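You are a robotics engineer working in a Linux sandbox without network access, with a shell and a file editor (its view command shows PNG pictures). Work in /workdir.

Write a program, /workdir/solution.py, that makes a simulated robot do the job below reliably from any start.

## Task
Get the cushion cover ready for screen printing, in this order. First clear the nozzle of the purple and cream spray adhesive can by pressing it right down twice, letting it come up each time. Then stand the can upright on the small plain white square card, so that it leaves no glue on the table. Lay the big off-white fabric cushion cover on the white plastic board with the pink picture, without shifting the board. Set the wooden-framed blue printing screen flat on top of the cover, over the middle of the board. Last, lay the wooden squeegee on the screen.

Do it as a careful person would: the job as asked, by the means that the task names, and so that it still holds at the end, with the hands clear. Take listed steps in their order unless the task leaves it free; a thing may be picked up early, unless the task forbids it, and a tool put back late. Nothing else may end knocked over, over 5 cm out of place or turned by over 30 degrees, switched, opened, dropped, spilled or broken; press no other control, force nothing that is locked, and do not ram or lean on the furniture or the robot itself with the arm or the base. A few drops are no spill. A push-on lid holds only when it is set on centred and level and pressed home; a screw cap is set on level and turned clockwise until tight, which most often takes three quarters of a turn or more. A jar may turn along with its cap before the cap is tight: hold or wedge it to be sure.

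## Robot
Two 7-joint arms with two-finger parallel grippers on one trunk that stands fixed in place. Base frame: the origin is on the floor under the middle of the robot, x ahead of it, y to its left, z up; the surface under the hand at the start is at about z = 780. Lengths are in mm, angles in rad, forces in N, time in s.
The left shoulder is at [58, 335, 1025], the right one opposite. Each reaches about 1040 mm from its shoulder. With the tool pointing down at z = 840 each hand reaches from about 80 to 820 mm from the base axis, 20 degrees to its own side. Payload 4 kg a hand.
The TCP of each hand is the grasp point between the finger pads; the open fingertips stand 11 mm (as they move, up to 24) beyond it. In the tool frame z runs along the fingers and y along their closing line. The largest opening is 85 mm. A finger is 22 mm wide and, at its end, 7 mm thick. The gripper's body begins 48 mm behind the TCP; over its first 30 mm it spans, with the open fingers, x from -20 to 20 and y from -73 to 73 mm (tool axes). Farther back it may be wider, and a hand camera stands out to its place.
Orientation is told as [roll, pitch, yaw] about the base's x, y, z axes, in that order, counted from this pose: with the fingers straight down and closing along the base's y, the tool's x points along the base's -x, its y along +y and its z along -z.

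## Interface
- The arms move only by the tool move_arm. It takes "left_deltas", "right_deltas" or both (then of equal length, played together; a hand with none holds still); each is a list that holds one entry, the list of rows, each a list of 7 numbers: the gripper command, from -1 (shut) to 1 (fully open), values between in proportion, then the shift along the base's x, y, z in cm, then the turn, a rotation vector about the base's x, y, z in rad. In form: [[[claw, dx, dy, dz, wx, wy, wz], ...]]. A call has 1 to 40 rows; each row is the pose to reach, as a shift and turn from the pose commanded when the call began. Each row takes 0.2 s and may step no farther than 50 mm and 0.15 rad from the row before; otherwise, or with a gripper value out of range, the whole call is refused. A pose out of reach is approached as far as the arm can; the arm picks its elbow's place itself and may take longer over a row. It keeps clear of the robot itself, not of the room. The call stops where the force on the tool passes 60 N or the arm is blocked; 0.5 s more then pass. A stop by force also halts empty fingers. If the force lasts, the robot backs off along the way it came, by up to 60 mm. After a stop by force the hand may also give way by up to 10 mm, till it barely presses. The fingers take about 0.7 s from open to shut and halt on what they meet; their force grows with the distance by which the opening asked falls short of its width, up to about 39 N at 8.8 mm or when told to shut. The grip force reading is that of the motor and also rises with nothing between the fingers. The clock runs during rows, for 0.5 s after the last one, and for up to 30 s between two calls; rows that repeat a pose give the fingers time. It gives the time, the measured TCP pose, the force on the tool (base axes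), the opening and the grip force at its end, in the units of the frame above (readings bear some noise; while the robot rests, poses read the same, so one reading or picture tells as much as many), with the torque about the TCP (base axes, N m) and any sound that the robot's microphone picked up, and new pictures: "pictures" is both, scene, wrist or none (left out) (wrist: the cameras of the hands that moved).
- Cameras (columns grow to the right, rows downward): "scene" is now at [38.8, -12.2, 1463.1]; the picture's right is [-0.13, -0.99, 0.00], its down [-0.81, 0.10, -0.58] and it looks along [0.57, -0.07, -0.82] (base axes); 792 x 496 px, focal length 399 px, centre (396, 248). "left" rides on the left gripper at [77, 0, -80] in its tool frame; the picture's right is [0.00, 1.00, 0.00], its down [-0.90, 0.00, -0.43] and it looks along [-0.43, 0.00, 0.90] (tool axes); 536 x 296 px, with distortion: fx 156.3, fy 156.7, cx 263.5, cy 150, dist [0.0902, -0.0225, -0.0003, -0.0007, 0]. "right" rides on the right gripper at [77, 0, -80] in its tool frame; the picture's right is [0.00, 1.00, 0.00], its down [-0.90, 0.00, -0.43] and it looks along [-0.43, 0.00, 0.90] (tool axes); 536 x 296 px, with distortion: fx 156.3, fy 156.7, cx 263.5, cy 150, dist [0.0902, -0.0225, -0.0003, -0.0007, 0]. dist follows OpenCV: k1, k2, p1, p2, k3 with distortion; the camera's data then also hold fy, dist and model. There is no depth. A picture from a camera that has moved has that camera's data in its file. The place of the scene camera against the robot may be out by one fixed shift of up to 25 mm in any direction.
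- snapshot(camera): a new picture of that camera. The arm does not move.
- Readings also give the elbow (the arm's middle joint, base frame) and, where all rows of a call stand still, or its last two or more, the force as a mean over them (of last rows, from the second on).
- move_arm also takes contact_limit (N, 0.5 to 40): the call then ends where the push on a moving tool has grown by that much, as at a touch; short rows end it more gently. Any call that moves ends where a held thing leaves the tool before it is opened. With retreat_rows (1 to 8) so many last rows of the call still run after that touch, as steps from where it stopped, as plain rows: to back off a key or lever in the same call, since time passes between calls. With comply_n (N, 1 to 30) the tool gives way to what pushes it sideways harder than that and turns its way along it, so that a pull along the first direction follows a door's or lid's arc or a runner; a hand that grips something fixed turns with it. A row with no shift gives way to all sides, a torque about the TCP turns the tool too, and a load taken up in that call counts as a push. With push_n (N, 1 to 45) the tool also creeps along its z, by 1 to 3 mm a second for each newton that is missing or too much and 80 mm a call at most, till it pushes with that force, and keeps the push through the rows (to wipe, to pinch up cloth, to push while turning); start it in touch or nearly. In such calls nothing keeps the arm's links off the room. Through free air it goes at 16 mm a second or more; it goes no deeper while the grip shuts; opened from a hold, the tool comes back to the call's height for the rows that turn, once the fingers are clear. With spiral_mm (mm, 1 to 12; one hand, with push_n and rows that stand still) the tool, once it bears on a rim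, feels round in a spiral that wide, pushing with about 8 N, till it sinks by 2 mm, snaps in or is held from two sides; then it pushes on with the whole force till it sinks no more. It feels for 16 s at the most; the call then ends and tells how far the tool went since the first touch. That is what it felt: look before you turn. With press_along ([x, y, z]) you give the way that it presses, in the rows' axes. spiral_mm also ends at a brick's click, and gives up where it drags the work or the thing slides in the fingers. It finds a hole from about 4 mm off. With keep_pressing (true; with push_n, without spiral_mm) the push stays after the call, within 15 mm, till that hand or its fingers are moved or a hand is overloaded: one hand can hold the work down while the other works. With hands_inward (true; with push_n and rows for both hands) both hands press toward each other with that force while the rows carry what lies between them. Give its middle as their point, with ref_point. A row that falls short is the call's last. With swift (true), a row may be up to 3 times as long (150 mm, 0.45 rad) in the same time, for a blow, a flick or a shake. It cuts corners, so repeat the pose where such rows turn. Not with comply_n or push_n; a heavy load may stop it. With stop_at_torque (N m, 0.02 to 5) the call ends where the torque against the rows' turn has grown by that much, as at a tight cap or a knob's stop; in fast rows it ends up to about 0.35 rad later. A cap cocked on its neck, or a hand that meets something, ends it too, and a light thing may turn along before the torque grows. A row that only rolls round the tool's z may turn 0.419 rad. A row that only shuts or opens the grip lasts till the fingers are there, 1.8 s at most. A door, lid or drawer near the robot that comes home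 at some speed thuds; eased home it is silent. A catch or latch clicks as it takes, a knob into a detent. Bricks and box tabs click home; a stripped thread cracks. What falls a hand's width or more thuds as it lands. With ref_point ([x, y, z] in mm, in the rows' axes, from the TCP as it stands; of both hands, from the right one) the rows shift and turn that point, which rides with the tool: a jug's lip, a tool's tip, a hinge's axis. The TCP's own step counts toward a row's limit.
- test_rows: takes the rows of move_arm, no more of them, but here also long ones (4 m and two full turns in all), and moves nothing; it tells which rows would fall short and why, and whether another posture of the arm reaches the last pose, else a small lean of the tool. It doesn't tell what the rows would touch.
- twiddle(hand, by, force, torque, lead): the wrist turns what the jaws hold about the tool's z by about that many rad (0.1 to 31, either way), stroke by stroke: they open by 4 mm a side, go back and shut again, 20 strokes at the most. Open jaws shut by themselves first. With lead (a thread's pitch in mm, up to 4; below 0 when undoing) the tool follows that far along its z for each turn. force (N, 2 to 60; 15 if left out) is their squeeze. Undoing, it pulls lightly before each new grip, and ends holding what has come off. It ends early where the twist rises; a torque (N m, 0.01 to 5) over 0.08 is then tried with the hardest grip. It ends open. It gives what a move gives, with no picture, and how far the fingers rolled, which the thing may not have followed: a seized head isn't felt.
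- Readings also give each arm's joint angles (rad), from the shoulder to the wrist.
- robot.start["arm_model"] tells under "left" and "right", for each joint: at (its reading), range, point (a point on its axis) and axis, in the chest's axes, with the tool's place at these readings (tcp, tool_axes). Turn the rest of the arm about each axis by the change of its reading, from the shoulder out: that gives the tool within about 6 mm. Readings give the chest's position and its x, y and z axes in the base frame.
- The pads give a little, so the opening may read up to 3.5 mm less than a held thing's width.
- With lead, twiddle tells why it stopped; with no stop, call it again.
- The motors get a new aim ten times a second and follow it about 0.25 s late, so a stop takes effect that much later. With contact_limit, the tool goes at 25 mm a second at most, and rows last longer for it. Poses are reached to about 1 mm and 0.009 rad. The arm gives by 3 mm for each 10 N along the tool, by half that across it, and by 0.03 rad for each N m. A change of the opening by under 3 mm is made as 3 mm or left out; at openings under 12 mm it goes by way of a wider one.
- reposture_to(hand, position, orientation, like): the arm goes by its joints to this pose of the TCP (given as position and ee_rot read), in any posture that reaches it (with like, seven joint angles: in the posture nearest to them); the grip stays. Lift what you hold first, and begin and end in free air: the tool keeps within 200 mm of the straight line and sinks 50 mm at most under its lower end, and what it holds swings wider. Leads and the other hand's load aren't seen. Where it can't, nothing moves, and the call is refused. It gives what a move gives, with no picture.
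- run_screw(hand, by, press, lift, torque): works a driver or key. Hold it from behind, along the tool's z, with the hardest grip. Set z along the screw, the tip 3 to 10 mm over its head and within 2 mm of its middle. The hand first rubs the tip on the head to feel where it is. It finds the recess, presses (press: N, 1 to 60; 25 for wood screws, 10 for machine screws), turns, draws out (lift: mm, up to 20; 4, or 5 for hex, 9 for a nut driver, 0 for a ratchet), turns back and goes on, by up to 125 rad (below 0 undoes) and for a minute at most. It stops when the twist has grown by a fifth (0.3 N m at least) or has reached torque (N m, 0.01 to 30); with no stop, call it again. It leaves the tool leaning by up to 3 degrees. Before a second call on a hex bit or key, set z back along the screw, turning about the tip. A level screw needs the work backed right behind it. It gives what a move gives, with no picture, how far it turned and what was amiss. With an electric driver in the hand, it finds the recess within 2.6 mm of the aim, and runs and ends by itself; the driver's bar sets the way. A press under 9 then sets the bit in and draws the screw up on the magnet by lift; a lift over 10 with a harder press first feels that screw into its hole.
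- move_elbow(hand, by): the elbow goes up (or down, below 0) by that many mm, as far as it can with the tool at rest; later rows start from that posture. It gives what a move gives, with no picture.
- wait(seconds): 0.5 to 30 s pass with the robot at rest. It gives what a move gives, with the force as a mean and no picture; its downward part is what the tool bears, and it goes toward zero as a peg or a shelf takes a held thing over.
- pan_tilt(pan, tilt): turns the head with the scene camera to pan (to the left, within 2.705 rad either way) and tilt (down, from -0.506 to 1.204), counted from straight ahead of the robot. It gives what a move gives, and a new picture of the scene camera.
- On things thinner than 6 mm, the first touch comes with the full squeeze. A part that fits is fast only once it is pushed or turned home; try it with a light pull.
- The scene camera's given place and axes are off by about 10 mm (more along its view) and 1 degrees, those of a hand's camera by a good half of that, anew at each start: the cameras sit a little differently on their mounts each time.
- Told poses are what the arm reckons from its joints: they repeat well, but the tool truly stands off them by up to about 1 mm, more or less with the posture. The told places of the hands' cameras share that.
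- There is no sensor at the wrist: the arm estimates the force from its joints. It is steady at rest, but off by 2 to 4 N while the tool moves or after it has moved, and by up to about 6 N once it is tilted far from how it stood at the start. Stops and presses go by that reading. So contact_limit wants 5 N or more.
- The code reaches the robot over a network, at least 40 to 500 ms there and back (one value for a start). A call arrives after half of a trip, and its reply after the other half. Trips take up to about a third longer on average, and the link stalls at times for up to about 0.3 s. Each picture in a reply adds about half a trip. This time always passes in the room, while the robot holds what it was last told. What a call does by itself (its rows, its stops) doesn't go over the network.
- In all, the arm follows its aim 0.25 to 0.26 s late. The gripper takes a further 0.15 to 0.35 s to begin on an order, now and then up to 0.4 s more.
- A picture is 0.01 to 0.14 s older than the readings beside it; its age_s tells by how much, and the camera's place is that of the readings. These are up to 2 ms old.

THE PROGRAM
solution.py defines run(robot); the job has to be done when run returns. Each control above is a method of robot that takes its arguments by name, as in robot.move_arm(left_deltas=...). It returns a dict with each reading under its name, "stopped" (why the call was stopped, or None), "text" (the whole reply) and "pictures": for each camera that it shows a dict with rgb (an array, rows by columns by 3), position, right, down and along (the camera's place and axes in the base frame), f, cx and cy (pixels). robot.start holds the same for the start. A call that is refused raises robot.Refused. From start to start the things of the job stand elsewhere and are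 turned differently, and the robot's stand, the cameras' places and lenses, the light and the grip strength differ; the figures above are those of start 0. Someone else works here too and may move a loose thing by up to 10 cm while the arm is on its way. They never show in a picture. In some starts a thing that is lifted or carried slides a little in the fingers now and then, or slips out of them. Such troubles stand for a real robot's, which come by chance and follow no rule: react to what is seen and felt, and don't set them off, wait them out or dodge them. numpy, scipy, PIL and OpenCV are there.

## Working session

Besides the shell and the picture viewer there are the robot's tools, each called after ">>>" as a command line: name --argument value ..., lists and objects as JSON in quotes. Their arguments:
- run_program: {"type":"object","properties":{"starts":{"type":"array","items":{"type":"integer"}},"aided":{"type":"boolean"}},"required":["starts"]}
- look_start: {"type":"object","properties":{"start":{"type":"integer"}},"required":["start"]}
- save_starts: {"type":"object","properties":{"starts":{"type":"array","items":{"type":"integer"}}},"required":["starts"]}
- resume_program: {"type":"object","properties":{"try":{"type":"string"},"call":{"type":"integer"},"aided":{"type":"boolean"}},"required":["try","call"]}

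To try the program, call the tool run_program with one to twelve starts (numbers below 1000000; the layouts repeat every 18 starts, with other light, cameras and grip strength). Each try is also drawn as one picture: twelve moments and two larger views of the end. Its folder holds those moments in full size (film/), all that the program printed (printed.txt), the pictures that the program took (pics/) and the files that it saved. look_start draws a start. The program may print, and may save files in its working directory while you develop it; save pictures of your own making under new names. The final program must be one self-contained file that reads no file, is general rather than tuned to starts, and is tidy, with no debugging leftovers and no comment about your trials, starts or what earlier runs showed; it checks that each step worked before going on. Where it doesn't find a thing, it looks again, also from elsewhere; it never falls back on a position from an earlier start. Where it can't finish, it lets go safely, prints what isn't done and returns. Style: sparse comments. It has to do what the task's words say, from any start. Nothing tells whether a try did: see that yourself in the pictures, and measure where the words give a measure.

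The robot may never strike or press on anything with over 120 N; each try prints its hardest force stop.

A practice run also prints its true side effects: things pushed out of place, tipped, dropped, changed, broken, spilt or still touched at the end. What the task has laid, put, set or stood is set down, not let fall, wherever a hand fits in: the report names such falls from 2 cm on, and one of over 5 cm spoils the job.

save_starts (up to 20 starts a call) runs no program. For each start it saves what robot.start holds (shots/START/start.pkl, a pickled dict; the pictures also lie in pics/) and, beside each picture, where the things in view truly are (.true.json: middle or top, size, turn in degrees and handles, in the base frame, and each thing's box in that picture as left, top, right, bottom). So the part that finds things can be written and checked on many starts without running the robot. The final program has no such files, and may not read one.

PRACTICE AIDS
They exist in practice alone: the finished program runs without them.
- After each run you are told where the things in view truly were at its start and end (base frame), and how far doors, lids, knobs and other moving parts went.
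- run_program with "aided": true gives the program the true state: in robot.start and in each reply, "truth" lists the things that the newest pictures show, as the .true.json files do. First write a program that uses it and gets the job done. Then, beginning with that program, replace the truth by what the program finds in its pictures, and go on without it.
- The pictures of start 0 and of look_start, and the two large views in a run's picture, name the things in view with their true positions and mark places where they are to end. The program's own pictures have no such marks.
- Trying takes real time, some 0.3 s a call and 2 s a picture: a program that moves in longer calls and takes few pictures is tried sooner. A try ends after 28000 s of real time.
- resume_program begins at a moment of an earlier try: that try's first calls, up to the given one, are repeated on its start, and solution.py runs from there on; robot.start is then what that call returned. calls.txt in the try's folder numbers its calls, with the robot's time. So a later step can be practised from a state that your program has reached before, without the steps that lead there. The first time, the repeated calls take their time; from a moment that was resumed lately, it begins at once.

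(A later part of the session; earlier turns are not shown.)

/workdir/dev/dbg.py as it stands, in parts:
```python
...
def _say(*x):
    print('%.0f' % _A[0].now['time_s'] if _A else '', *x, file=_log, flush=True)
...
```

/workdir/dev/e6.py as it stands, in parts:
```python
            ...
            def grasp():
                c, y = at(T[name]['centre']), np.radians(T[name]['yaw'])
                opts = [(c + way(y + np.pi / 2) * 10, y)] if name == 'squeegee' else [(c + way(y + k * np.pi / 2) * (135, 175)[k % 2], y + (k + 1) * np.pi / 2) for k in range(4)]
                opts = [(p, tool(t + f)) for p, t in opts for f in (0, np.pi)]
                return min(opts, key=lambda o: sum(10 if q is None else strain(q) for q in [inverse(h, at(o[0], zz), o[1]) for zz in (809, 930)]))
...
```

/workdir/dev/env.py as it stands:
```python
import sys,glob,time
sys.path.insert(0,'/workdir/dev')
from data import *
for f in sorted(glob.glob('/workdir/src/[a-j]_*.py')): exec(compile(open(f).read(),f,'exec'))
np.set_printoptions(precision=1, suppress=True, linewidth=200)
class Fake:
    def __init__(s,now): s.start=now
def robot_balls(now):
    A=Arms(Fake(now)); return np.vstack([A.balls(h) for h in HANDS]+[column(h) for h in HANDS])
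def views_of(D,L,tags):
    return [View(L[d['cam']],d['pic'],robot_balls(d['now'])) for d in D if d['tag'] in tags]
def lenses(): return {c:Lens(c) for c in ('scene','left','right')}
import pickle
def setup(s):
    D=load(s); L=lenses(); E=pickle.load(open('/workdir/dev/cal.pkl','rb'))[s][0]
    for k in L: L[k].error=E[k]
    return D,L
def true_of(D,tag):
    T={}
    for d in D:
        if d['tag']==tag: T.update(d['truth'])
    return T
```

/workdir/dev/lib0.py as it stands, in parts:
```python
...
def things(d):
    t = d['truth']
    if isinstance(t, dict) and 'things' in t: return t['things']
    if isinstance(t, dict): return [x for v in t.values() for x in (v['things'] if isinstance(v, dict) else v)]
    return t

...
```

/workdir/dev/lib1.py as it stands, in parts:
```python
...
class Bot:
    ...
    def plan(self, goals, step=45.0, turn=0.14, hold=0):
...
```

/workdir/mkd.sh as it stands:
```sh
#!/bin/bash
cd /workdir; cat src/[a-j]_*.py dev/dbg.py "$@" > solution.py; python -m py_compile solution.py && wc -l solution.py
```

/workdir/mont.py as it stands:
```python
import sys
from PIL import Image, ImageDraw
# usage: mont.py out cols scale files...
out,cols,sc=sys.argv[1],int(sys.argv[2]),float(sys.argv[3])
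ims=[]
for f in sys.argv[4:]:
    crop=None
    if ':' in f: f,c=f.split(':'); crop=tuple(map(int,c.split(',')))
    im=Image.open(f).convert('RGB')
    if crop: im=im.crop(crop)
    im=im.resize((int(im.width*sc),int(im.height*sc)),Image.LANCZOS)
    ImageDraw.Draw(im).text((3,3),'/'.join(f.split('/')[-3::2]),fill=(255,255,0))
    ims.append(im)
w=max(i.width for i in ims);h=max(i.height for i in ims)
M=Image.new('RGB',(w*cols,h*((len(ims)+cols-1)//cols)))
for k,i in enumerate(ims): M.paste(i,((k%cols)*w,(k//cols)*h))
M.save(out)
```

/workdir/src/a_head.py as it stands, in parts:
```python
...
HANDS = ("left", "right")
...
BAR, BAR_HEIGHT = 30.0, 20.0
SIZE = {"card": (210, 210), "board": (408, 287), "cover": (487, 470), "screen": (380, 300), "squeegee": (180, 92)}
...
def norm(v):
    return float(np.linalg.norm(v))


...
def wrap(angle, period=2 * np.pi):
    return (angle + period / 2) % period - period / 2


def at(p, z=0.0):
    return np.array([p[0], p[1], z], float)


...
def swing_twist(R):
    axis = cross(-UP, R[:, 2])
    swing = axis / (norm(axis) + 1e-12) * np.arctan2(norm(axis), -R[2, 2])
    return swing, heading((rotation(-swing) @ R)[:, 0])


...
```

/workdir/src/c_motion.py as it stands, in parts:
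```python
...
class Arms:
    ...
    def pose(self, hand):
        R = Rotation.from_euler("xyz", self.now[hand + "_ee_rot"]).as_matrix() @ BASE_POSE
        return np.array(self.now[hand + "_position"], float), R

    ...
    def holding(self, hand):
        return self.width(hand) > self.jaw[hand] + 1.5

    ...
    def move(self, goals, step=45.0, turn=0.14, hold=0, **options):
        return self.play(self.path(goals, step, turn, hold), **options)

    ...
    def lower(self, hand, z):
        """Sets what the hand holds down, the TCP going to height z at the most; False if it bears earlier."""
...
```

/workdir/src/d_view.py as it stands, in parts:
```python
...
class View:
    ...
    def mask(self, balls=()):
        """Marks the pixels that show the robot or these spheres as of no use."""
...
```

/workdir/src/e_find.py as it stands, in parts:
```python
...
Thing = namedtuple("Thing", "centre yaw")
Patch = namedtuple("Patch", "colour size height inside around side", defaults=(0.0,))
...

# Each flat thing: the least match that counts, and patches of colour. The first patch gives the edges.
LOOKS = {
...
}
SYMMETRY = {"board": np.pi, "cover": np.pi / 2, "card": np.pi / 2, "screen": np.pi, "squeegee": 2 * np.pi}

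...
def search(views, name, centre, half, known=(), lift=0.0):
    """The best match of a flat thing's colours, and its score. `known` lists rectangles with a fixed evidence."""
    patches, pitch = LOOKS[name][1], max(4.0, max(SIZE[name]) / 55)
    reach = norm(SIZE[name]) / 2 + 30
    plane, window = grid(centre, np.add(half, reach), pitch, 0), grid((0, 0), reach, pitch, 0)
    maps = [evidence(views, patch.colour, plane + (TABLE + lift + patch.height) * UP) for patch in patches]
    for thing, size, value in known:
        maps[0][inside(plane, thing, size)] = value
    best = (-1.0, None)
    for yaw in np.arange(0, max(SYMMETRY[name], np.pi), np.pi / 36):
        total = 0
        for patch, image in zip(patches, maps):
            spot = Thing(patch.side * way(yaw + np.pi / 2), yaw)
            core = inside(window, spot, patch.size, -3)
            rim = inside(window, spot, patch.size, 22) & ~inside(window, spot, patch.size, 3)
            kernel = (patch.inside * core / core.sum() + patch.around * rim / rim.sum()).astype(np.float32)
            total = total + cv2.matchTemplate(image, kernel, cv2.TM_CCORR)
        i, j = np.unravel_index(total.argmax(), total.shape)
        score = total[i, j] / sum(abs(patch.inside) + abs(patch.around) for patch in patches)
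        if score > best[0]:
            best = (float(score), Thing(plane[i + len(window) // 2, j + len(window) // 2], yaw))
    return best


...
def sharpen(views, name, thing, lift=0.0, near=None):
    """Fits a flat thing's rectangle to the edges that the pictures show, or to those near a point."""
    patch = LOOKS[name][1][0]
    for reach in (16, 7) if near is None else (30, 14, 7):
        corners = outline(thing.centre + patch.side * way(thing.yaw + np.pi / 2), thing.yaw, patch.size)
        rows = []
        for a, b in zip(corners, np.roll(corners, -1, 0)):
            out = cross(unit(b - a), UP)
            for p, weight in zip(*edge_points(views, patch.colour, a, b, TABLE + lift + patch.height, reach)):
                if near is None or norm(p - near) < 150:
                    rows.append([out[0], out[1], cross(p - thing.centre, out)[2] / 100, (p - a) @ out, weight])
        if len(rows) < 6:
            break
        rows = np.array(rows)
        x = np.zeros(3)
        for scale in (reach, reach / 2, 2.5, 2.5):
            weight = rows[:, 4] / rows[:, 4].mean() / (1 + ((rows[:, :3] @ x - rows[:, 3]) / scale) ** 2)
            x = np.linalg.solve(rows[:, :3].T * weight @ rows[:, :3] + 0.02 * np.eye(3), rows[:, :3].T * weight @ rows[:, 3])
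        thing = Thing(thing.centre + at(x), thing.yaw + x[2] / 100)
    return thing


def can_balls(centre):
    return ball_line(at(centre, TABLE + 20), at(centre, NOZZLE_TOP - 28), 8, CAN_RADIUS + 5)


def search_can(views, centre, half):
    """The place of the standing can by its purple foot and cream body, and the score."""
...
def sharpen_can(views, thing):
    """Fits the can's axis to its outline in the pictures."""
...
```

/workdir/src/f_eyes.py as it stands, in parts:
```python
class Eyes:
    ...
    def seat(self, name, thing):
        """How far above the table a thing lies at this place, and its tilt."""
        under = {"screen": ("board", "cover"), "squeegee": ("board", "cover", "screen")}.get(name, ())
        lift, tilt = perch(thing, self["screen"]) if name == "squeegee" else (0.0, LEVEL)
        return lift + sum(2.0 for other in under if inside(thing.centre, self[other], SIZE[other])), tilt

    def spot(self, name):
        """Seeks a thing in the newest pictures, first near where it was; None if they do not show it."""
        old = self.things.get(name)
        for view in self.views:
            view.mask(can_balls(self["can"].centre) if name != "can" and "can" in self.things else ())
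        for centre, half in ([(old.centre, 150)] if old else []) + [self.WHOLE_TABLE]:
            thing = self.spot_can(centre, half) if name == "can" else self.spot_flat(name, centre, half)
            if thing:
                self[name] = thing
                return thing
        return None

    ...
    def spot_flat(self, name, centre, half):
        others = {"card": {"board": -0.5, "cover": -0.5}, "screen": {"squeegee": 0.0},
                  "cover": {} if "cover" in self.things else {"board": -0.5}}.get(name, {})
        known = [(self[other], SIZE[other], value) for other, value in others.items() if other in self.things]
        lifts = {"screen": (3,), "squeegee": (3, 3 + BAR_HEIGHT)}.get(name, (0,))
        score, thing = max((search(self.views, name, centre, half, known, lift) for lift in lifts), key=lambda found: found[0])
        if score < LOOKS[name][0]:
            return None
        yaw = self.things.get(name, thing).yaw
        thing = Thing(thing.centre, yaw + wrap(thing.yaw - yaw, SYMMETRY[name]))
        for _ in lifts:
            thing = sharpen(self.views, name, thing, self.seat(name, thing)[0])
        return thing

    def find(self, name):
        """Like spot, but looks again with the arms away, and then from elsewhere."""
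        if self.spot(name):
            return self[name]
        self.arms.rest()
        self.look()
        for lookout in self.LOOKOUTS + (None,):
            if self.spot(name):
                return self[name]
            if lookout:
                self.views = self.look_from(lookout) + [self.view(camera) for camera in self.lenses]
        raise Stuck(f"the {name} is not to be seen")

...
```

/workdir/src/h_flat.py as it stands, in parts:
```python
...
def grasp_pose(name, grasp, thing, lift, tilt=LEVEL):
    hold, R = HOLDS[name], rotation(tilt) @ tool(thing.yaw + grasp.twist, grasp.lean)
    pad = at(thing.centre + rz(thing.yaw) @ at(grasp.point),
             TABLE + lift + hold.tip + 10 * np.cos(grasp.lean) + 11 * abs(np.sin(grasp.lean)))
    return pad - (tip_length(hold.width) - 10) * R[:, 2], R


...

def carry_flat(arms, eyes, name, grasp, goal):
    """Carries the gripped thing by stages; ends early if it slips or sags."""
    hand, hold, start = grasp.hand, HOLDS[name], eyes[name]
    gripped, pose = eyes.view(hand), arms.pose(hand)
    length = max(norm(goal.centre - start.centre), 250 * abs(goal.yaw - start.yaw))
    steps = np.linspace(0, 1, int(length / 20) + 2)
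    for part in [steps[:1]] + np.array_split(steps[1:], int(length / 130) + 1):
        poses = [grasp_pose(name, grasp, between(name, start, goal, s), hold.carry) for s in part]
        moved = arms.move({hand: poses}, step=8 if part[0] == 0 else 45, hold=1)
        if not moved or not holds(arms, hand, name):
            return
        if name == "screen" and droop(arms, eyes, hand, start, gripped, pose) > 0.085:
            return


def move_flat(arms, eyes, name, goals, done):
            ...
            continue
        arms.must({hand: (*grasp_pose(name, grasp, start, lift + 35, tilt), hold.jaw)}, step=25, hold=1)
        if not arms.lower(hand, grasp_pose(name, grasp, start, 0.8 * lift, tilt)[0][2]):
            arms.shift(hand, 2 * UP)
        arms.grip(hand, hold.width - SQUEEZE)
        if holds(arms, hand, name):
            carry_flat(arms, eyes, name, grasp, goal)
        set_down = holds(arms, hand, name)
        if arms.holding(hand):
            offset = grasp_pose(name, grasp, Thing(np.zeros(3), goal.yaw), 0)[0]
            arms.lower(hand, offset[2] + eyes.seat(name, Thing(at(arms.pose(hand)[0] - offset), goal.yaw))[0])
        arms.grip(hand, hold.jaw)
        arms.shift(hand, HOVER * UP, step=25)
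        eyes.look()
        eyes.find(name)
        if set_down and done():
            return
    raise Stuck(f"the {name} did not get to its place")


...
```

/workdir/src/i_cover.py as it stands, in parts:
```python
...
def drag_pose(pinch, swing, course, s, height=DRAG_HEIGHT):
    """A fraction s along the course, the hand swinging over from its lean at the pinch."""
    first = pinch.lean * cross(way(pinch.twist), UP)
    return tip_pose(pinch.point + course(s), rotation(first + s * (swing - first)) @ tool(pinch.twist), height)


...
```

```bash
cd /workdir && grep -E "AWK|LIFT|plan_move|lower|STUCK|spot|play 3 .* w[5-7][0-9]" runs/019_start226/trace.txt | cut -c1-120 | sed 's/el1[0-9]* //; s/np.float64//; s/array//' | head -150
```

```text
310 spot can -> (741,-23,0) 
310 spot screen -> (335,96,5) 
310 spot squeegee -> (477,216,138) 
310 LIFT (26.0, ([0., 0., 0.]))
310 plan_move  -> ((left (0 10) 3.14 0.00) (335,96,140)) 
320 spot squeegee -> (477,216,138) 
326 lower left 826.91 -> True 
327   play 3 l[471. 207. 831.] F[-2.  1.  6.] w69.3 err 5   g42
335 lower left 812.11 -> True 
338 spot squeegee -> (336,98,140) 
338 === AWKWARD (344,223,194) ((23.212541304784747), ([ 0.,  0., -0.]))
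338 plan_move  -> ((right (0 10) 3.14 0.00) (344,223,194)) 
353 spot squeegee -> (337,96,140) 
358 lower right 810.91 -> True 
360   play 3 r[331.  89. 813.] F[-2.  0.  0.] w68.9 err 2   g41
368 lower right 829.08 -> True 
371 spot squeegee -> (344,221,194) 
371 LIFT ((22.60130377165936), ([ 0.,  0., -0.]))
380 spot squeegee -> (346,223,194) 
380 plan_move  -> ((right (0 10) 3.14 0.00) (335,96,200)) 
388 spot squeegee -> (344,221,194) 
394 lower right 823.88 -> True 
396   play 3 r[347. 209. 826.] F[-2. -1.  2.] w70.3 err 3   g42
403 lower right 812.11 -> True 
407 spot squeegee -> (334,98,200) 
407 === AWKWARD (320,266,185) ((17.714286863439597), ([-0., -0.,  0.]))
407 plan_move  -> ((right (0 10) 3.14 0.00) (320,266,185)) 
410 spot squeegee -> (334,97,200) 
416 lower right 810.91 -> True 
418   play 3 r[338.  88. 813.] F[-2. -1.  1.] w68.9 err 2   g41
426 lower right 823.82 -> False 
431 spot squeegee -> (320,266,185) 
431 LIFT ((17.714295296332008), ([-0., -0.,  0.]))
440 spot squeegee -> (313,263,184) 
440 plan_move  -> ((right (0 10) 3.14 0.20) (335,96,185)) 
451 spot squeegee -> (318,268,183) 
456 lower right 821.88 -> True 
458   play 3 r[317. 261. 826.] F[-1.  1.  2.] w70.3 err 4   g42
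466 lower right 813.96 -> True 
469 spot squeegee -> (338,98,185) 
469 === AWKWARD (287,193,11) ((22.516130643304546), ([ 0.,  0., -0.]))
469 plan_move  -> ((right (0 10) 0.00 -0.20) (287,193,11)) 
481 spot squeegee -> (337,98,185) 
486 lower right 812.76 -> True 
488   play 3 r[337.  88. 815.] F[-1.  2.  1.] w68.9 err 2   g41
505 lower right 830.69 -> True 
508 spot squeegee -> (290,182,366) 
508 LIFT ((19.750001484453772), ([ 0.,  0., -0.]))
517 spot squeegee -> (288,180,365) 
517 plan_move  -> ((right (0 10) 0.00 0.00) (335,96,365)) 
526 spot squeegee -> (290,181,366) 
532 lower right 821.70 -> True 
534   play 3 r[290. 190. 826.] F[-2. -0.  3.] w69.3 err 5   g42
539 lower right 812.11 -> True 
544 spot squeegee -> (338,96,363) 
544 === AWKWARD (330,159,365) (6.0, ([0., 0., 0.]))
544 plan_move  -> ((right (0 10) 0.00 0.00) (330,159,365)) 
546 spot squeegee -> (338,96,363) 
552 lower right 810.91 -> True 
554   play 3 r[337. 106. 813.] F[-1.  1. -1.] w68.9 err 2   g42
559 lower right 812.11 -> True 
563 spot squeegee -> (329,158,365) 
563 LIFT (6.0, ([0., 0., 0.]))
573 spot squeegee -> (327,160,365) 
573 plan_move  -> ((right (0 -2) 0.00 0.00) (335,96,365)) 
582 spot squeegee -> (329,158,365) 
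589 lower right 810.91 -> False 
594   play 3 r[330. 156. 820.] F[-1.  4. 13.] w57.1 err 7 STOP stopped in row 3 (right hand): the held thing left
598 spot squeegee -> (333,134,365) 
598 plan_move  -> ((right (0 10) 0.00 0.00) (335,96,365)) 
600 spot squeegee -> (333,134,365) 
606 lower right 810.91 -> True 
608   play 3 r[333. 144. 813.] F[-1.  0.  1.] w68.9 err 3   g41
611   play 3 r[334. 107. 844.] F[-2.  1. -5.] w68.9 err 0   g41
613 lower right 812.11 -> True 
617 spot squeegee -> (334,96,365) 
617 === AWKWARD (317,305,545) (2.0, ([0., 0., 0.]))
617 plan_move  -> ((right (0 10) 0.00 0.00) (317,305,545)) 
619 spot squeegee -> (334,96,365) 
625 lower right 810.91 -> True 
627   play 3 r[334. 106. 813.] F[-1.  2. -1.] w68.9 err 2   g42
646 lower right 808.11 -> True 
649 spot squeegee -> (317,308,185) 2s
649 LIFT (2.0, ([0., 0., 0.]))
659 spot squeegee -> (317,310,184) 
659 plan_move  -> ((right (0 4) 3.14 0.20) (335,96,185)) 
669 spot squeegee -> (318,308,184) 
675 lower right 809.56 -> True 
677   play 3 r[317. 304. 811.] F[-2.  0. -0.] w68.9 err 2   g41
685 lower right 813.96 -> True 
689 spot squeegee -> (335,104,184) 2s
689 === AWKWARD (318,299,185) (2.0, ([0., 0., 0.]))
689 plan_move  -> ((right (0 10) 3.14 0.00) (318,299,185)) 
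694 spot squeegee -> (335,104,184) 
699 lower right 810.91 -> True 
701   play 3 r[336.  94. 813.] F[-1.  1.  1.] w68.9 err 2   g42
712 lower right 808.11 -> False 
716 spot squeegee -> (318,300,185) 2s
716 LIFT (2.0, ([0., 0., 0.]))
728 spot squeegee -> (318,303,185) 
728 plan_move  -> ((right (0 4) 3.14 0.20) (335,96,185)) 
738 spot squeegee -> (318,300,184) 
744 lower right 809.56 -> True 
746   play 3 r[318. 296. 811.] F[-0.  0.  2.] w68.9 err 0   g40
755 lower right 813.96 -> True 
758 spot squeegee -> (328,171,4) 
758 plan_move  -> ((right (0 -2) 0.00 0.00) (335,96,5)) 
762 spot squeegee -> (336,103,-176) 
762 plan_move  -> ((left (0 10) 3.14 0.00) (335,96,-175)) 
778 spot squeegee -> (334,105,-175) 
783 lower left 810.91 -> True 
785   play 3 l[335.  95. 813.] F[-0.  1.  3.] w68.9 err 2   g42
790 lower left 812.11 -> True 
794 spot squeegee -> (334,98,-175) 
794 === AWKWARD (318,294,-175) (2.0, ([0., 0., 0.]))
794 plan_move  -> ((right (0 10) 3.14 0.00) (318,294,-175)) 
808 spot squeegee -> (335,97,-176) 
814 lower right 810.91 -> True 
816   play 3 r[336.  88. 813.] F[-3.  0. -1.] w69.3 err 1   g41
825 lower right 808.11 -> False 
830 spot squeegee -> (319,296,-175) 2s
830 LIFT (2.0, ([0., 0., 0.]))
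840 spot squeegee -> (318,299,-175) 
840 plan_move  -> ((right (0 -2) 3.14 0.20) (335,96,-175)) 
851 spot squeegee -> (318,296,-175) 
858 lower right 809.56 -> False 
861   play 3 r[317. 298. 820.] F[-3.  1. -2.] w58.4 err 0   g0
864 spot squeegee -> (320,313,-177) 
864 plan_move  -> ((right (0 10) 3.14 0.20) (335,96,-175)) 
867 spot squeegee -> (320,313,-177) 
873 lower right 809.56 -> True 
875   play 3 r[319. 303. 811.] F[-1.  0. -0.] w69.3 err 2   g42
883 lower right 813.96 -> True 
888 spot squeegee -> (329,169,-355) 
896 spot screen -> (336,89,5) 
```

```bash
cd /workdir && grep -E "^(758|762|888|689|794) " runs/019_start226/trace.txt | cut -c1-120; ls runs/019_start226/pics | tail -14 | tr '\n' ' '; python mont.py /tmp/m.png 3 1.0 $(ls runs/019_start226/pics/*.png | tail -6 | head -3)
```

```text
689   play 5 r[334.  93. 928.] F[-3.  1.  1.] w85.3 el1395 err 2   g0
689 search  -> (0.19 (330,176,5)) 
689 search  -> (0.21 (330,172,5)) 
689 search  -> (0.70 (336,104,185)) 
689 search  -> (0.61 (336,100,185)) 
689 spot squeegee -> (335,104,184) 2s
689 === AWKWARD (318,299,185) (2.0, array([0., 0., 0.]))
689 plan_move  -> ((right (0 10) 3.14 0.00) (318,299,185)) 
758   play 5 r[334.  92. 932.] F[-2.  2. -4.] w85.3 el1396 err 1   g0
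758 search  -> (0.20 (330,176,5)) 
758 search  -> (0.22 (330,172,5)) 
758 spot squeegee -> (328,171,4) 
758 plan_move  -> ((right (0 -2) 0.00 0.00) (335,96,5)) 
762   swing r[328. 169. 921.] F[-0.  2. -2.] w85.3 el1344 dq0.01 by0.39 in3.8 
762 search  -> (0.71 (332,103,185)) 
762 search  -> (0.63 (332,103,185)) 
762 spot squeegee -> (336,103,-176) 
762 plan_move  -> ((left (0 10) 3.14 0.00) (335,96,-175)) 
794   play 5 l[336.  87. 928.] F[-1.  0. -2.] w85.3 el1429 err 1   g0
794 search  -> (0.58 (334,101,185)) 
794 search  -> (0.48 (338,97,185)) 
794 spot squeegee -> (334,98,-175) 
794 === AWKWARD (318,294,-175) (2.0, array([0., 0., 0.]))
794 plan_move  -> ((right (0 10) 3.14 0.00) (318,294,-175)) 
888   play 5 r[334.  87. 929.] F[-3. -1. -2.] w85.3 el1397 err 2   g0
888 search  -> (0.20 (328,169,5)) 
888 search  -> (0.23 (328,165,5)) 
888 spot squeegee -> (329,169,-355) 
618_right.json 618_right.png 625_scene.json 625_scene.png 626_left.json 626_left.png 627_right.json 627_right.png 629_scene.json 629_scene.png 630_left.json 630_left.png 631_right.json 631_right.png 
```

View /tmp/m.png

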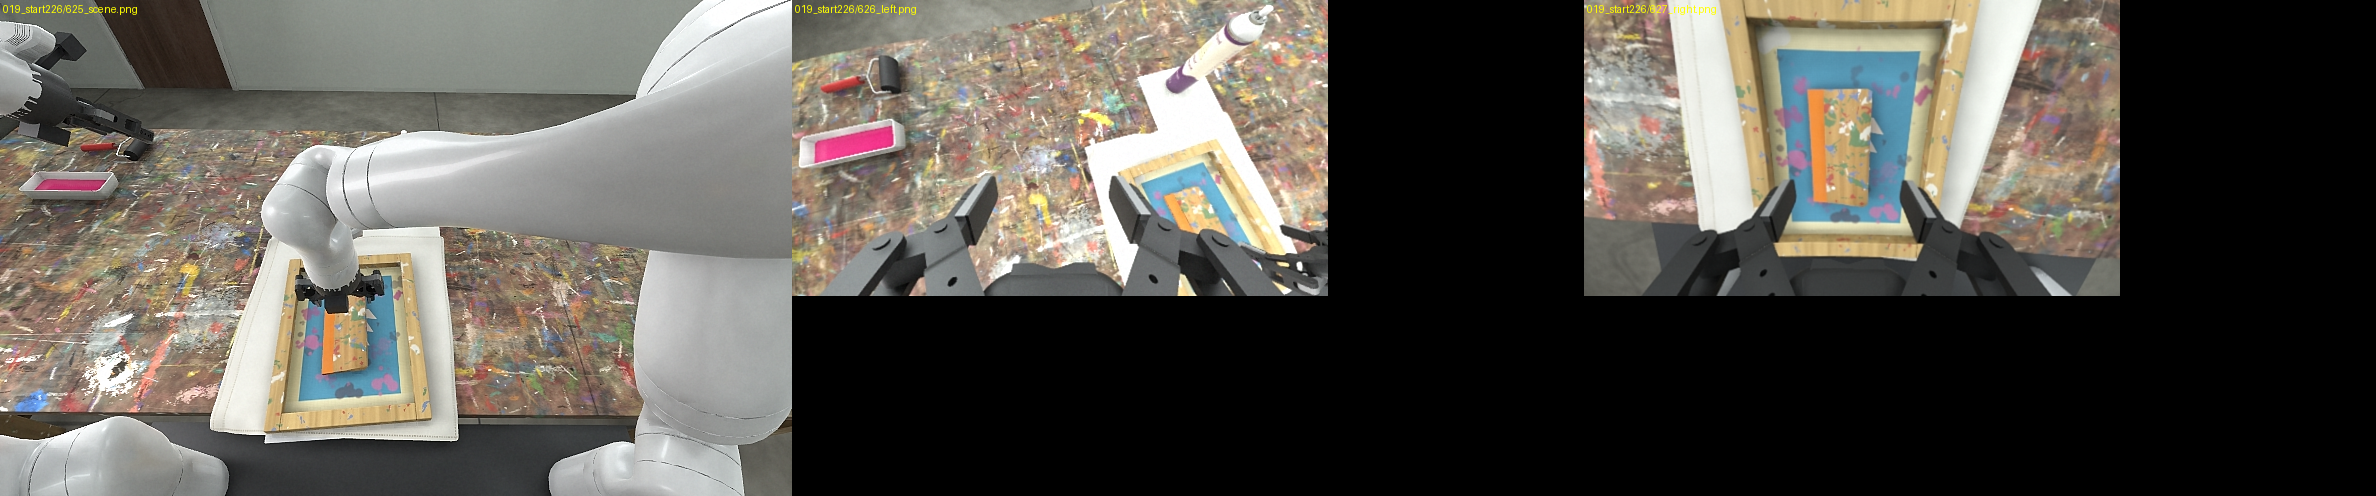

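```bash
cd /workdir && python - <<'E'
def sub(f,a,b):
    s=open(f).read(); assert s.count(a)==1,(f,a,s.count(a)); open(f,'w').write(s.replace(a,b))
s=open('src/f_eyes.py').read()
i,j=s.index('    def spot(self'),s.index('    def find(self')
s=s[:i]+'''    def match(self, name, centre, half):
        if name == "can":
            return search_can(self.views, centre, half)
        others = {"card": {"board": -0.5, "cover": -0.5}, "screen": {"squeegee": 0.0},
                  "cover": {} if "cover" in self.things else {"board": -0.5}}.get(name, {})
        known = [(self[other], SIZE[other], value) for other, value in others.items() if other in self.things]
        lifts = {"screen": (3,), "squeegee": (3, 3 + BAR_HEIGHT)}.get(name, (0,))
        return max((search(self.views, name, centre, half, known, lift) for lift in lifts), key=lambda found: found[0])

    def spot(self, name):
        """Seeks a thing in the newest pictures, first near where it was; None if they do not show it."""
        old = self.things.get(name)
        for view in self.views:
            view.mask(can_balls(self["can"].centre) if name != "can" and "can" in self.things else ())
        score, thing = self.match(name, old.centre, 150) if old else (0.0, None)
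        if score < LEAST_MATCH[name] + 0.2 or norm(thing.centre - old.centre) > 130:
            score, thing = self.match(name, *self.WHOLE_TABLE)
        if score < LEAST_MATCH[name]:
            return None
        if name == "can":
            thing = sharpen_can(self.views, thing)
        else:
            yaw = (old or thing).yaw
            thing = Thing(thing.centre, yaw + wrap(thing.yaw - yaw, SYMMETRY[name]))
            for _ in range(2 if name == "squeegee" else 1):
                thing = sharpen(self.views, name, thing, self.seat(name, thing)[0])
        self[name] = thing
        return thing

'''+s[j:]
open('src/f_eyes.py','w').write(s)
s=open('src/e_find.py').read()
i,j=s.index('# Each flat thing'),s.index('SYMMETRY =')
s=s[:i]+'''# The patches of colour on each flat thing; the first one gives the edges.
LOOKS = {
    "board": [Patch("paper", SIZE["board"], 2, 1, -0.6), Patch("pink", (200, 180), 2, 0.6, 0)],
    "cover": [Patch("white", SIZE["cover"], 2, 1, -0.5)],
    "card": [Patch("white", SIZE["card"], 1, 1, -1)],
    "screen": [Patch("blue", (275, 193), 2, 1, -0.5), Patch("wood", (340, 260), 12, 0, 0.3)],
    "squeegee": [Patch("orange", (180, 22), 8, 1, -0.6, -35), Patch("wood", (180, 64), 20, 1, -0.2, 10)],
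}
LEAST_MATCH = {"can": 0.4, "board": 0.38, "cover": 0.45, "card": 0.45, "screen": 0.35, "squeegee": 0.24}
'''+s[j:]
s=s.replace('LOOKS[name][1], max','LOOKS[name], max').replace('LOOKS[name][1][0]','LOOKS[name][0]')
open('src/e_find.py','w').write(s)
sub('src/h_flat.py','''        if arms.holding(hand):
            offset = grasp_pose(name, grasp, Thing(np.zeros(3), goal.yaw), 0)[0]
            arms.lower(hand, offset[2] + eyes.seat(name, Thing(at(arms.pose(hand)[0] - offset), goal.yaw))[0])
''','''        eyes[name] = in_hand(arms, name, grasp)
        if arms.holding(hand):
            arms.lower(hand, grasp_pose(name, grasp, eyes[name], eyes.seat(name, eyes[name])[0])[0][2])
''')
sub('src/h_flat.py','''def carry_flat(''','''def in_hand(arms, name, grasp):
    """Where the hand has the thing by this grasp."""
    p, R = arms.pose(grasp.hand)
    yaw = swing_twist(R)[1] - grasp.twist
    return Thing(at(p - grasp_pose(name, grasp, Thing(np.zeros(3), yaw), 0)[0]), yaw)


def carry_flat(''')
E
grep -n "LOOKS\|spot_flat\|spot_can" src/*.py dev/*.py | cut -c1-140; grep -n "def \|class " dev/p1.py dev/p2.py | head -20
```

```text
src/e_find.py:19:LOOKS = {
src/e_find.py:85:    patches, pitch = LOOKS[name], max(4.0, max(SIZE[name]) / 55)
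src/e_find.py:129:    patch = LOOKS[name][0]
dev/v5.py:18:    for n in LOOKS:
dev/v6.py:14:    for n in LOOKS:
dev/p1.py:3:def truth(s):
dev/p1.py:8:def world(s):
dev/p1.py:16:def G(g): return f'{g.hand[0]}{g.point} t{g.twist:.1f} l{g.lean:.1f}'
dev/p2.py:4:def shape(E,n): return outline(*E[n],SIZE.get(n,(65,65)))
dev/p2.py:5:def moved(seed):
dev/p2.py:13:def trial(A,E):
```

```bash
cd /workdir && cat > dev/slip.py <<'E'

_draw, _first = draw_cover, [True]
def draw_cover(arms, plan, course):
    if not _first: return _draw(arms, plan, course)
    _first.pop()
    k = int(arms.robot.start["left_position"][0] * 10) % 4
    share, hand = (0.3, 0.5, 0.65, 0.8)[k], HANDS[int(arms.robot.start["left_position"][1] * 10) % 2]
    _say('=== SLIP', share, hand)
    arms.move({h: [drag_pose(*plan[h], course, 0)] for h in plan}, step=15)
    arms.move({h: [drag_pose(*plan[h], course, s) for s in np.linspace(0, share - 0.1, 12)] for h in plan})
    arms.move({h: [(*drag_pose(*plan[h], course, s), 14.0 * (h == hand)) for s in [share - 0.1] * 3 + list(np.linspace(share - 0.1, share, 3))] for h in plan})
    return share
E
./mkd.sh dev/slip.py
```

```text
1547 solution.py
```

>>> run_program --starts '[3,4,16,13,2,10]'

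```text
start 3: the program ran to its end; ended at 2146 s after 675 calls; force stops 0; side effects: cover is still touched; picture: runs/020_start3/film.png
truly, at the start (base frame, mm): spray nozzle middle [750.0, 95.0, 1009.0], slid to -0.0 (shut 0.0, open 3.0); spray adhesive can middle [750.0, 95.0, 888.0], turned -80.0 degrees; test card middle [993.0, -157.0, 781.0], turned -12.0 degrees; calico cushion cover middle [433.0, -514.0, 781.0], its own corners [[676.0, -753.0, 782.0], [677.0, -283.0, 781.0], [190.0, -283.0, 782.0], [189.0, -750.0, 782.0]], 100% lying open; plastic board middle [353.0, -7.0, 781.0], turned 149.0 degrees; printing screen middle [374.0, 494.0, 791.0], turned -171.0 degrees; squeegee middle [640.0, 194.0, 791.0], turned 90.0 degrees
truly, at the end (base frame, mm): spray nozzle middle [971.0, -170.0, 1010.0], slid to -0.0 (shut 0.0, open 3.0); spray adhesive can middle [971.0, -170.0, 890.0], turned -103.0 degrees; test card middle [993.0, -157.0, 781.0], turned -12.0 degrees; calico cushion cover middle [345.0, -124.0, 780.0], its own corners [[561.0, -387.0, 782.0], [605.0, 75.0, 781.0], [151.0, 121.0, 749.0], [105.0, -328.0, 741.0]], 98% lying open; plastic board middle [353.0, -7.0, 781.0], turned 149.0 degrees; printing screen middle [388.0, 520.0, 791.0], turned -171.0 degrees; squeegee middle [708.0, 307.0, 791.0], turned 136.0 degrees
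truly, parts that move: spray nozzle slides from 0 (shut) to 3 (open) mm: -0 at the start, -0 to -0 on the way, -0 at the end
Trouble: the cover does not lie on the board.
Trouble: the cover does not lie on the board.
Trouble: the cover does not lie on the board.
Trouble: the cover does not lie on the board.
Not done: lay the cover on the board; set the screen on the cover; lay the squeegee on the screen.

start 4: the program ran to its end; ended at 373 s after 210 calls; force stops 0; side effects: none; picture: runs/020_start4/film.png
truly, at the start (base frame, mm): spray nozzle middle [797.0, 188.0, 1009.0], slid to -0.0 (shut 0.0, open 3.0); spray adhesive can middle [797.0, 188.0, 888.0], turned -154.0 degrees; test card middle [805.0, -9.0, 781.0], turned -82.0 degrees; calico cushion cover middle [433.0, -314.0, 781.0], its own corners [[676.0, -553.0, 782.0], [677.0, -83.0, 781.0], [191.0, -83.0, 782.0], [189.0, -550.0, 782.0]], 100% lying open; plastic board middle [331.0, 171.0, 781.0], turned -91.0 degrees; printing screen middle [306.0, 647.0, 791.0], turned -168.0 degrees; squeegee middle [640.0, 394.0, 791.0], turned 90.0 degrees
truly, at the end (base frame, mm): spray nozzle middle [806.0, -9.0, 1010.0], slid to -0.0 (shut 0.0, open 3.0); spray adhesive can middle [806.0, -9.0, 890.0], turned -166.0 degrees; test card middle [805.0, -9.0, 781.0], turned -82.0 degrees; calico cushion cover middle [373.0, 172.0, 783.0], its own corners [[594.0, -85.0, 785.0], [598.0, 376.0, 794.0], [181.0, 417.0, 795.0], [113.0, -37.0, 763.0]], 98% lying open; plastic board middle [331.0, 171.0, 781.0], turned -91.0 degrees; printing screen middle [332.0, 173.0, 795.0], turned 89.0 degrees; squeegee middle [332.0, 174.0, 796.0], turned 149.0 degrees; masking tape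 roll middle [443.0, -629.0, 803.0], turned 110.0 degrees
truly, parts that move: spray nozzle slides from 0 (shut) to 3 (open) mm: -0 at the start, -0 to -0 on the way, -0 at the end

start 16: the program ran to its end; ended at 348 s after 209 calls; force stops 0; side effects: none; picture: runs/020_start16/film.png
truly, at the start (base frame, mm): spray nozzle middle [561.0, -107.0, 1009.0], slid to -0.0 (shut 0.0, open 3.0); spray adhesive can middle [561.0, -107.0, 888.0], turned -6.0 degrees; test card middle [328.0, 132.0, 781.0], turned 30.0 degrees; calico cushion cover middle [867.0, 514.0, 781.0], its own corners [[624.0, 753.0, 782.0], [623.0, 283.0, 781.0], [1110.0, 283.0, 782.0], [1111.0, 750.0, 782.0]], 100% lying open; plastic board middle [905.0, 121.0, 781.0], turned 93.0 degrees; printing screen middle [947.0, -326.0, 791.0], turned 88.0 degrees; squeegee middle [660.0, -194.0, 791.0], turned -90.0 degrees; rubber drum of the hand roller middle [320.0, -700.0, 801.0], turned to -0.2 degrees (shut -36000.0, open 36000.0); hand roller middle [321.0, -795.0, 797.0], turned -90.0 degrees
truly, at the end (base frame, mm): spray nozzle middle [327.0, 132.0, 1010.0], slid to -0.0 (shut 0.0, open 3.0); spray adhesive can middle [327.0, 132.0, 890.0], turned -36.0 degrees; test card middle [328.0, 132.0, 781.0], turned 29.0 degrees; calico cushion cover middle [874.0, 118.0, 783.0], its own corners [[613.0, 331.0, 783.0], [663.0, -135.0, 783.0], [1066.0, -8.0, 782.0], [1099.0, 370.0, 784.0]], 95% lying open; printing screen middle [906.0, 123.0, 796.0], turned 93.0 degrees; squeegee middle [906.0, 122.0, 798.0], turned 18.0 degrees
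truly, parts that move: spray nozzle slides from 0 (shut) to 3 (open) mm: -0 at the start, -0 to -0 on the way, -0 at the end; rubber drum of the hand roller turns from -36000 (shut) to 36000 (open) degrees: -0.2 at the start, -0.2 to -0.2 on the way, -0.2 at the end

start 13: the program ran to its end; ended at 1921 s after 602 calls; force stops 0; side effects: none; picture: runs/020_start13/film.png
truly, at the start (base frame, mm): spray nozzle middle [803.0, 121.0, 1009.0], slid to -0.0 (shut 0.0, open 3.0); spray adhesive can middle [803.0, 121.0, 888.0], turned 6.0 degrees; test card middle [1007.0, -10.0, 781.0], turned -156.0 degrees; calico cushion cover middle [533.0, -314.0, 781.0], its own corners [[776.0, -553.0, 782.0], [777.0, -83.0, 781.0], [291.0, -83.0, 782.0], [289.0, -550.0, 782.0]], 100% lying open; plastic board middle [546.0, 134.0, 781.0], turned 90.0 degrees; printing screen middle [467.0, 519.0, 791.0], turned -172.0 degrees; squeegee middle [740.0, 394.0, 791.0], turned 90.0 degrees
truly, at the end (base frame, mm): spray nozzle middle [973.0, -30.0, 1010.0], slid to -0.0 (shut 0.0, open 3.0); spray adhesive can middle [973.0, -30.0, 890.0], turned -9.0 degrees; test card middle [1007.0, -10.0, 781.0], turned -156.0 degrees; calico cushion cover middle [518.0, 22.0, 784.0], its own corners [[737.0, -235.0, 783.0], [749.0, 226.0, 782.0], [322.0, 268.0, 781.0], [253.0, -180.0, 784.0]], 98% lying open; plastic board middle [546.0, 134.0, 781.0], turned 90.0 degrees; printing screen middle [463.0, 674.0, 791.0], turned -172.0 degrees; squeegee middle [742.0, 548.0, 791.0], turned 91.0 degrees; masking tape roll middle [543.0, -629.0, 803.0], turned 110.0 degrees
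truly, parts that move: spray nozzle slides from 0 (shut) to 3 (open) mm: -0 at the start, -0 to -0 on the way, -0 at the end
Trouble: the cover does not lie on the board.
Trouble: the cover does not lie on the board.
Trouble: the cover does not lie on the board.
Trouble: the cover does not lie on the board.
Not done: lay the cover on the board; set the screen on the cover; lay the squeegee on the screen.

start 2: the program ran to its end; ended at 441 s after 217 calls; force stops 0; side effects: none; picture: runs/020_start2/film.png
truly, at the start (base frame, mm): spray adhesive can middle [733.0, -6.0, 888.0], turned 80.0 degrees; test card middle [887.0, -199.0, 781.0], turned -4.0 degrees; calico cushion cover middle [433.0, -364.0, 781.0], its own corners [[676.0, -603.0, 782.0], [677.0, -133.0, 781.0], [190.0, -133.0, 782.0], [189.0, -600.0, 782.0]], 100% lying open; plastic board middle [346.0, 60.0, 781.0], turned 94.0 degrees; printing screen middle [400.0, 500.0, 791.0], turned -171.0 degrees; squeegee middle [640.0, 344.0, 791.0], turned 90.0 degrees
truly, at the end (base frame, mm): spray nozzle middle [888.0, -197.0, 1010.0], slid to -0.0 (shut 0.0, open 3.0); spray adhesive can middle [888.0, -197.0, 890.0], turned 63.0 degrees; test card middle [887.0, -199.0, 781.0], turned -4.0 degrees; calico cushion cover middle [386.0, 71.0, 782.0], its own corners [[649.0, -143.0, 781.0], [577.0, 312.0, 781.0], [141.0, 274.0, 764.0], [164.0, -185.0, 784.0]], 100% lying open; plastic board middle [346.0, 60.0, 781.0], turned 94.0 degrees; printing screen middle [347.0, 60.0, 795.0], turned 95.0 degrees; squeegee middle [348.0, 61.0, 796.0], turned 139.0 degrees; masking tape roll middle [443.0, -679.0, 803.0], turned 110.0 degrees
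truly, parts that move: spray nozzle slides from 0 (shut) to 3 (open) mm: -0 at the start, -0 to -0 on the way, -0 at the end

start 10: the program ran to its end; ended at 516 s after 219 calls; force stops 0; side effects: none; picture: runs/020_start10/film.png
truly, at the start (base frame, mm): spray nozzle middle [920.0, 75.0, 1009.0], slid to -0.0 (shut 0.0, open 3.0); spray adhesive can middle [920.0, 75.0, 888.0], turned 165.0 degrees; test card middle [698.0, -25.0, 781.0], turned 0.0 degrees; calico cushion cover middle [433.0, -364.0, 781.0], its own corners [[676.0, -603.0, 782.0], [677.0, -133.0, 781.0], [190.0, -133.0, 781.0], [189.0, -600.0, 782.0]], 100% lying open; plastic board middle [336.0, 96.0, 781.0], turned 94.0 degrees; printing screen middle [396.0, 434.0, 791.0], turned 90.0 degrees; squeegee middle [640.0, 344.0, 791.0], turned 90.0 degrees
truly, at the end (base frame, mm): spray nozzle middle [742.0, -24.0, 1010.0], slid to -0.0 (shut 0.0, open 3.0); spray adhesive can middle [742.0, -24.0, 890.0], turned 153.0 degrees; test card middle [698.0, -25.0, 781.0], turned -1.0 degrees; calico cushion cover middle [378.0, -84.0, 783.0], its own corners [[637.0, -296.0, 782.0], [577.0, 159.0, 781.0], [161.0, 119.0, 782.0], [152.0, -333.0, 781.0]], 98% lying open; plastic board middle [336.0, 96.0, 781.0], turned 94.0 degrees; printing screen middle [362.0, 557.0, 791.0], turned 90.0 degrees; squeegee middle [732.0, 398.0, 791.0], turned 90.0 degrees; masking tape roll middle [443.0, -679.0, 803.0], turned 110.0 degrees
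truly, parts that move: spray nozzle slides from 0 (shut) to 3 (open) mm: -0 at the start, -0 to -0 on the way, -0 at the end
Trouble: the arm could not follow its path.
Trouble: the arm could not follow its path.
Trouble: the arm could not follow its path.
Trouble: the arm could not follow its path.
Not done: lay the cover on the board; set the screen on the cover; lay the squeegee on the screen.
```

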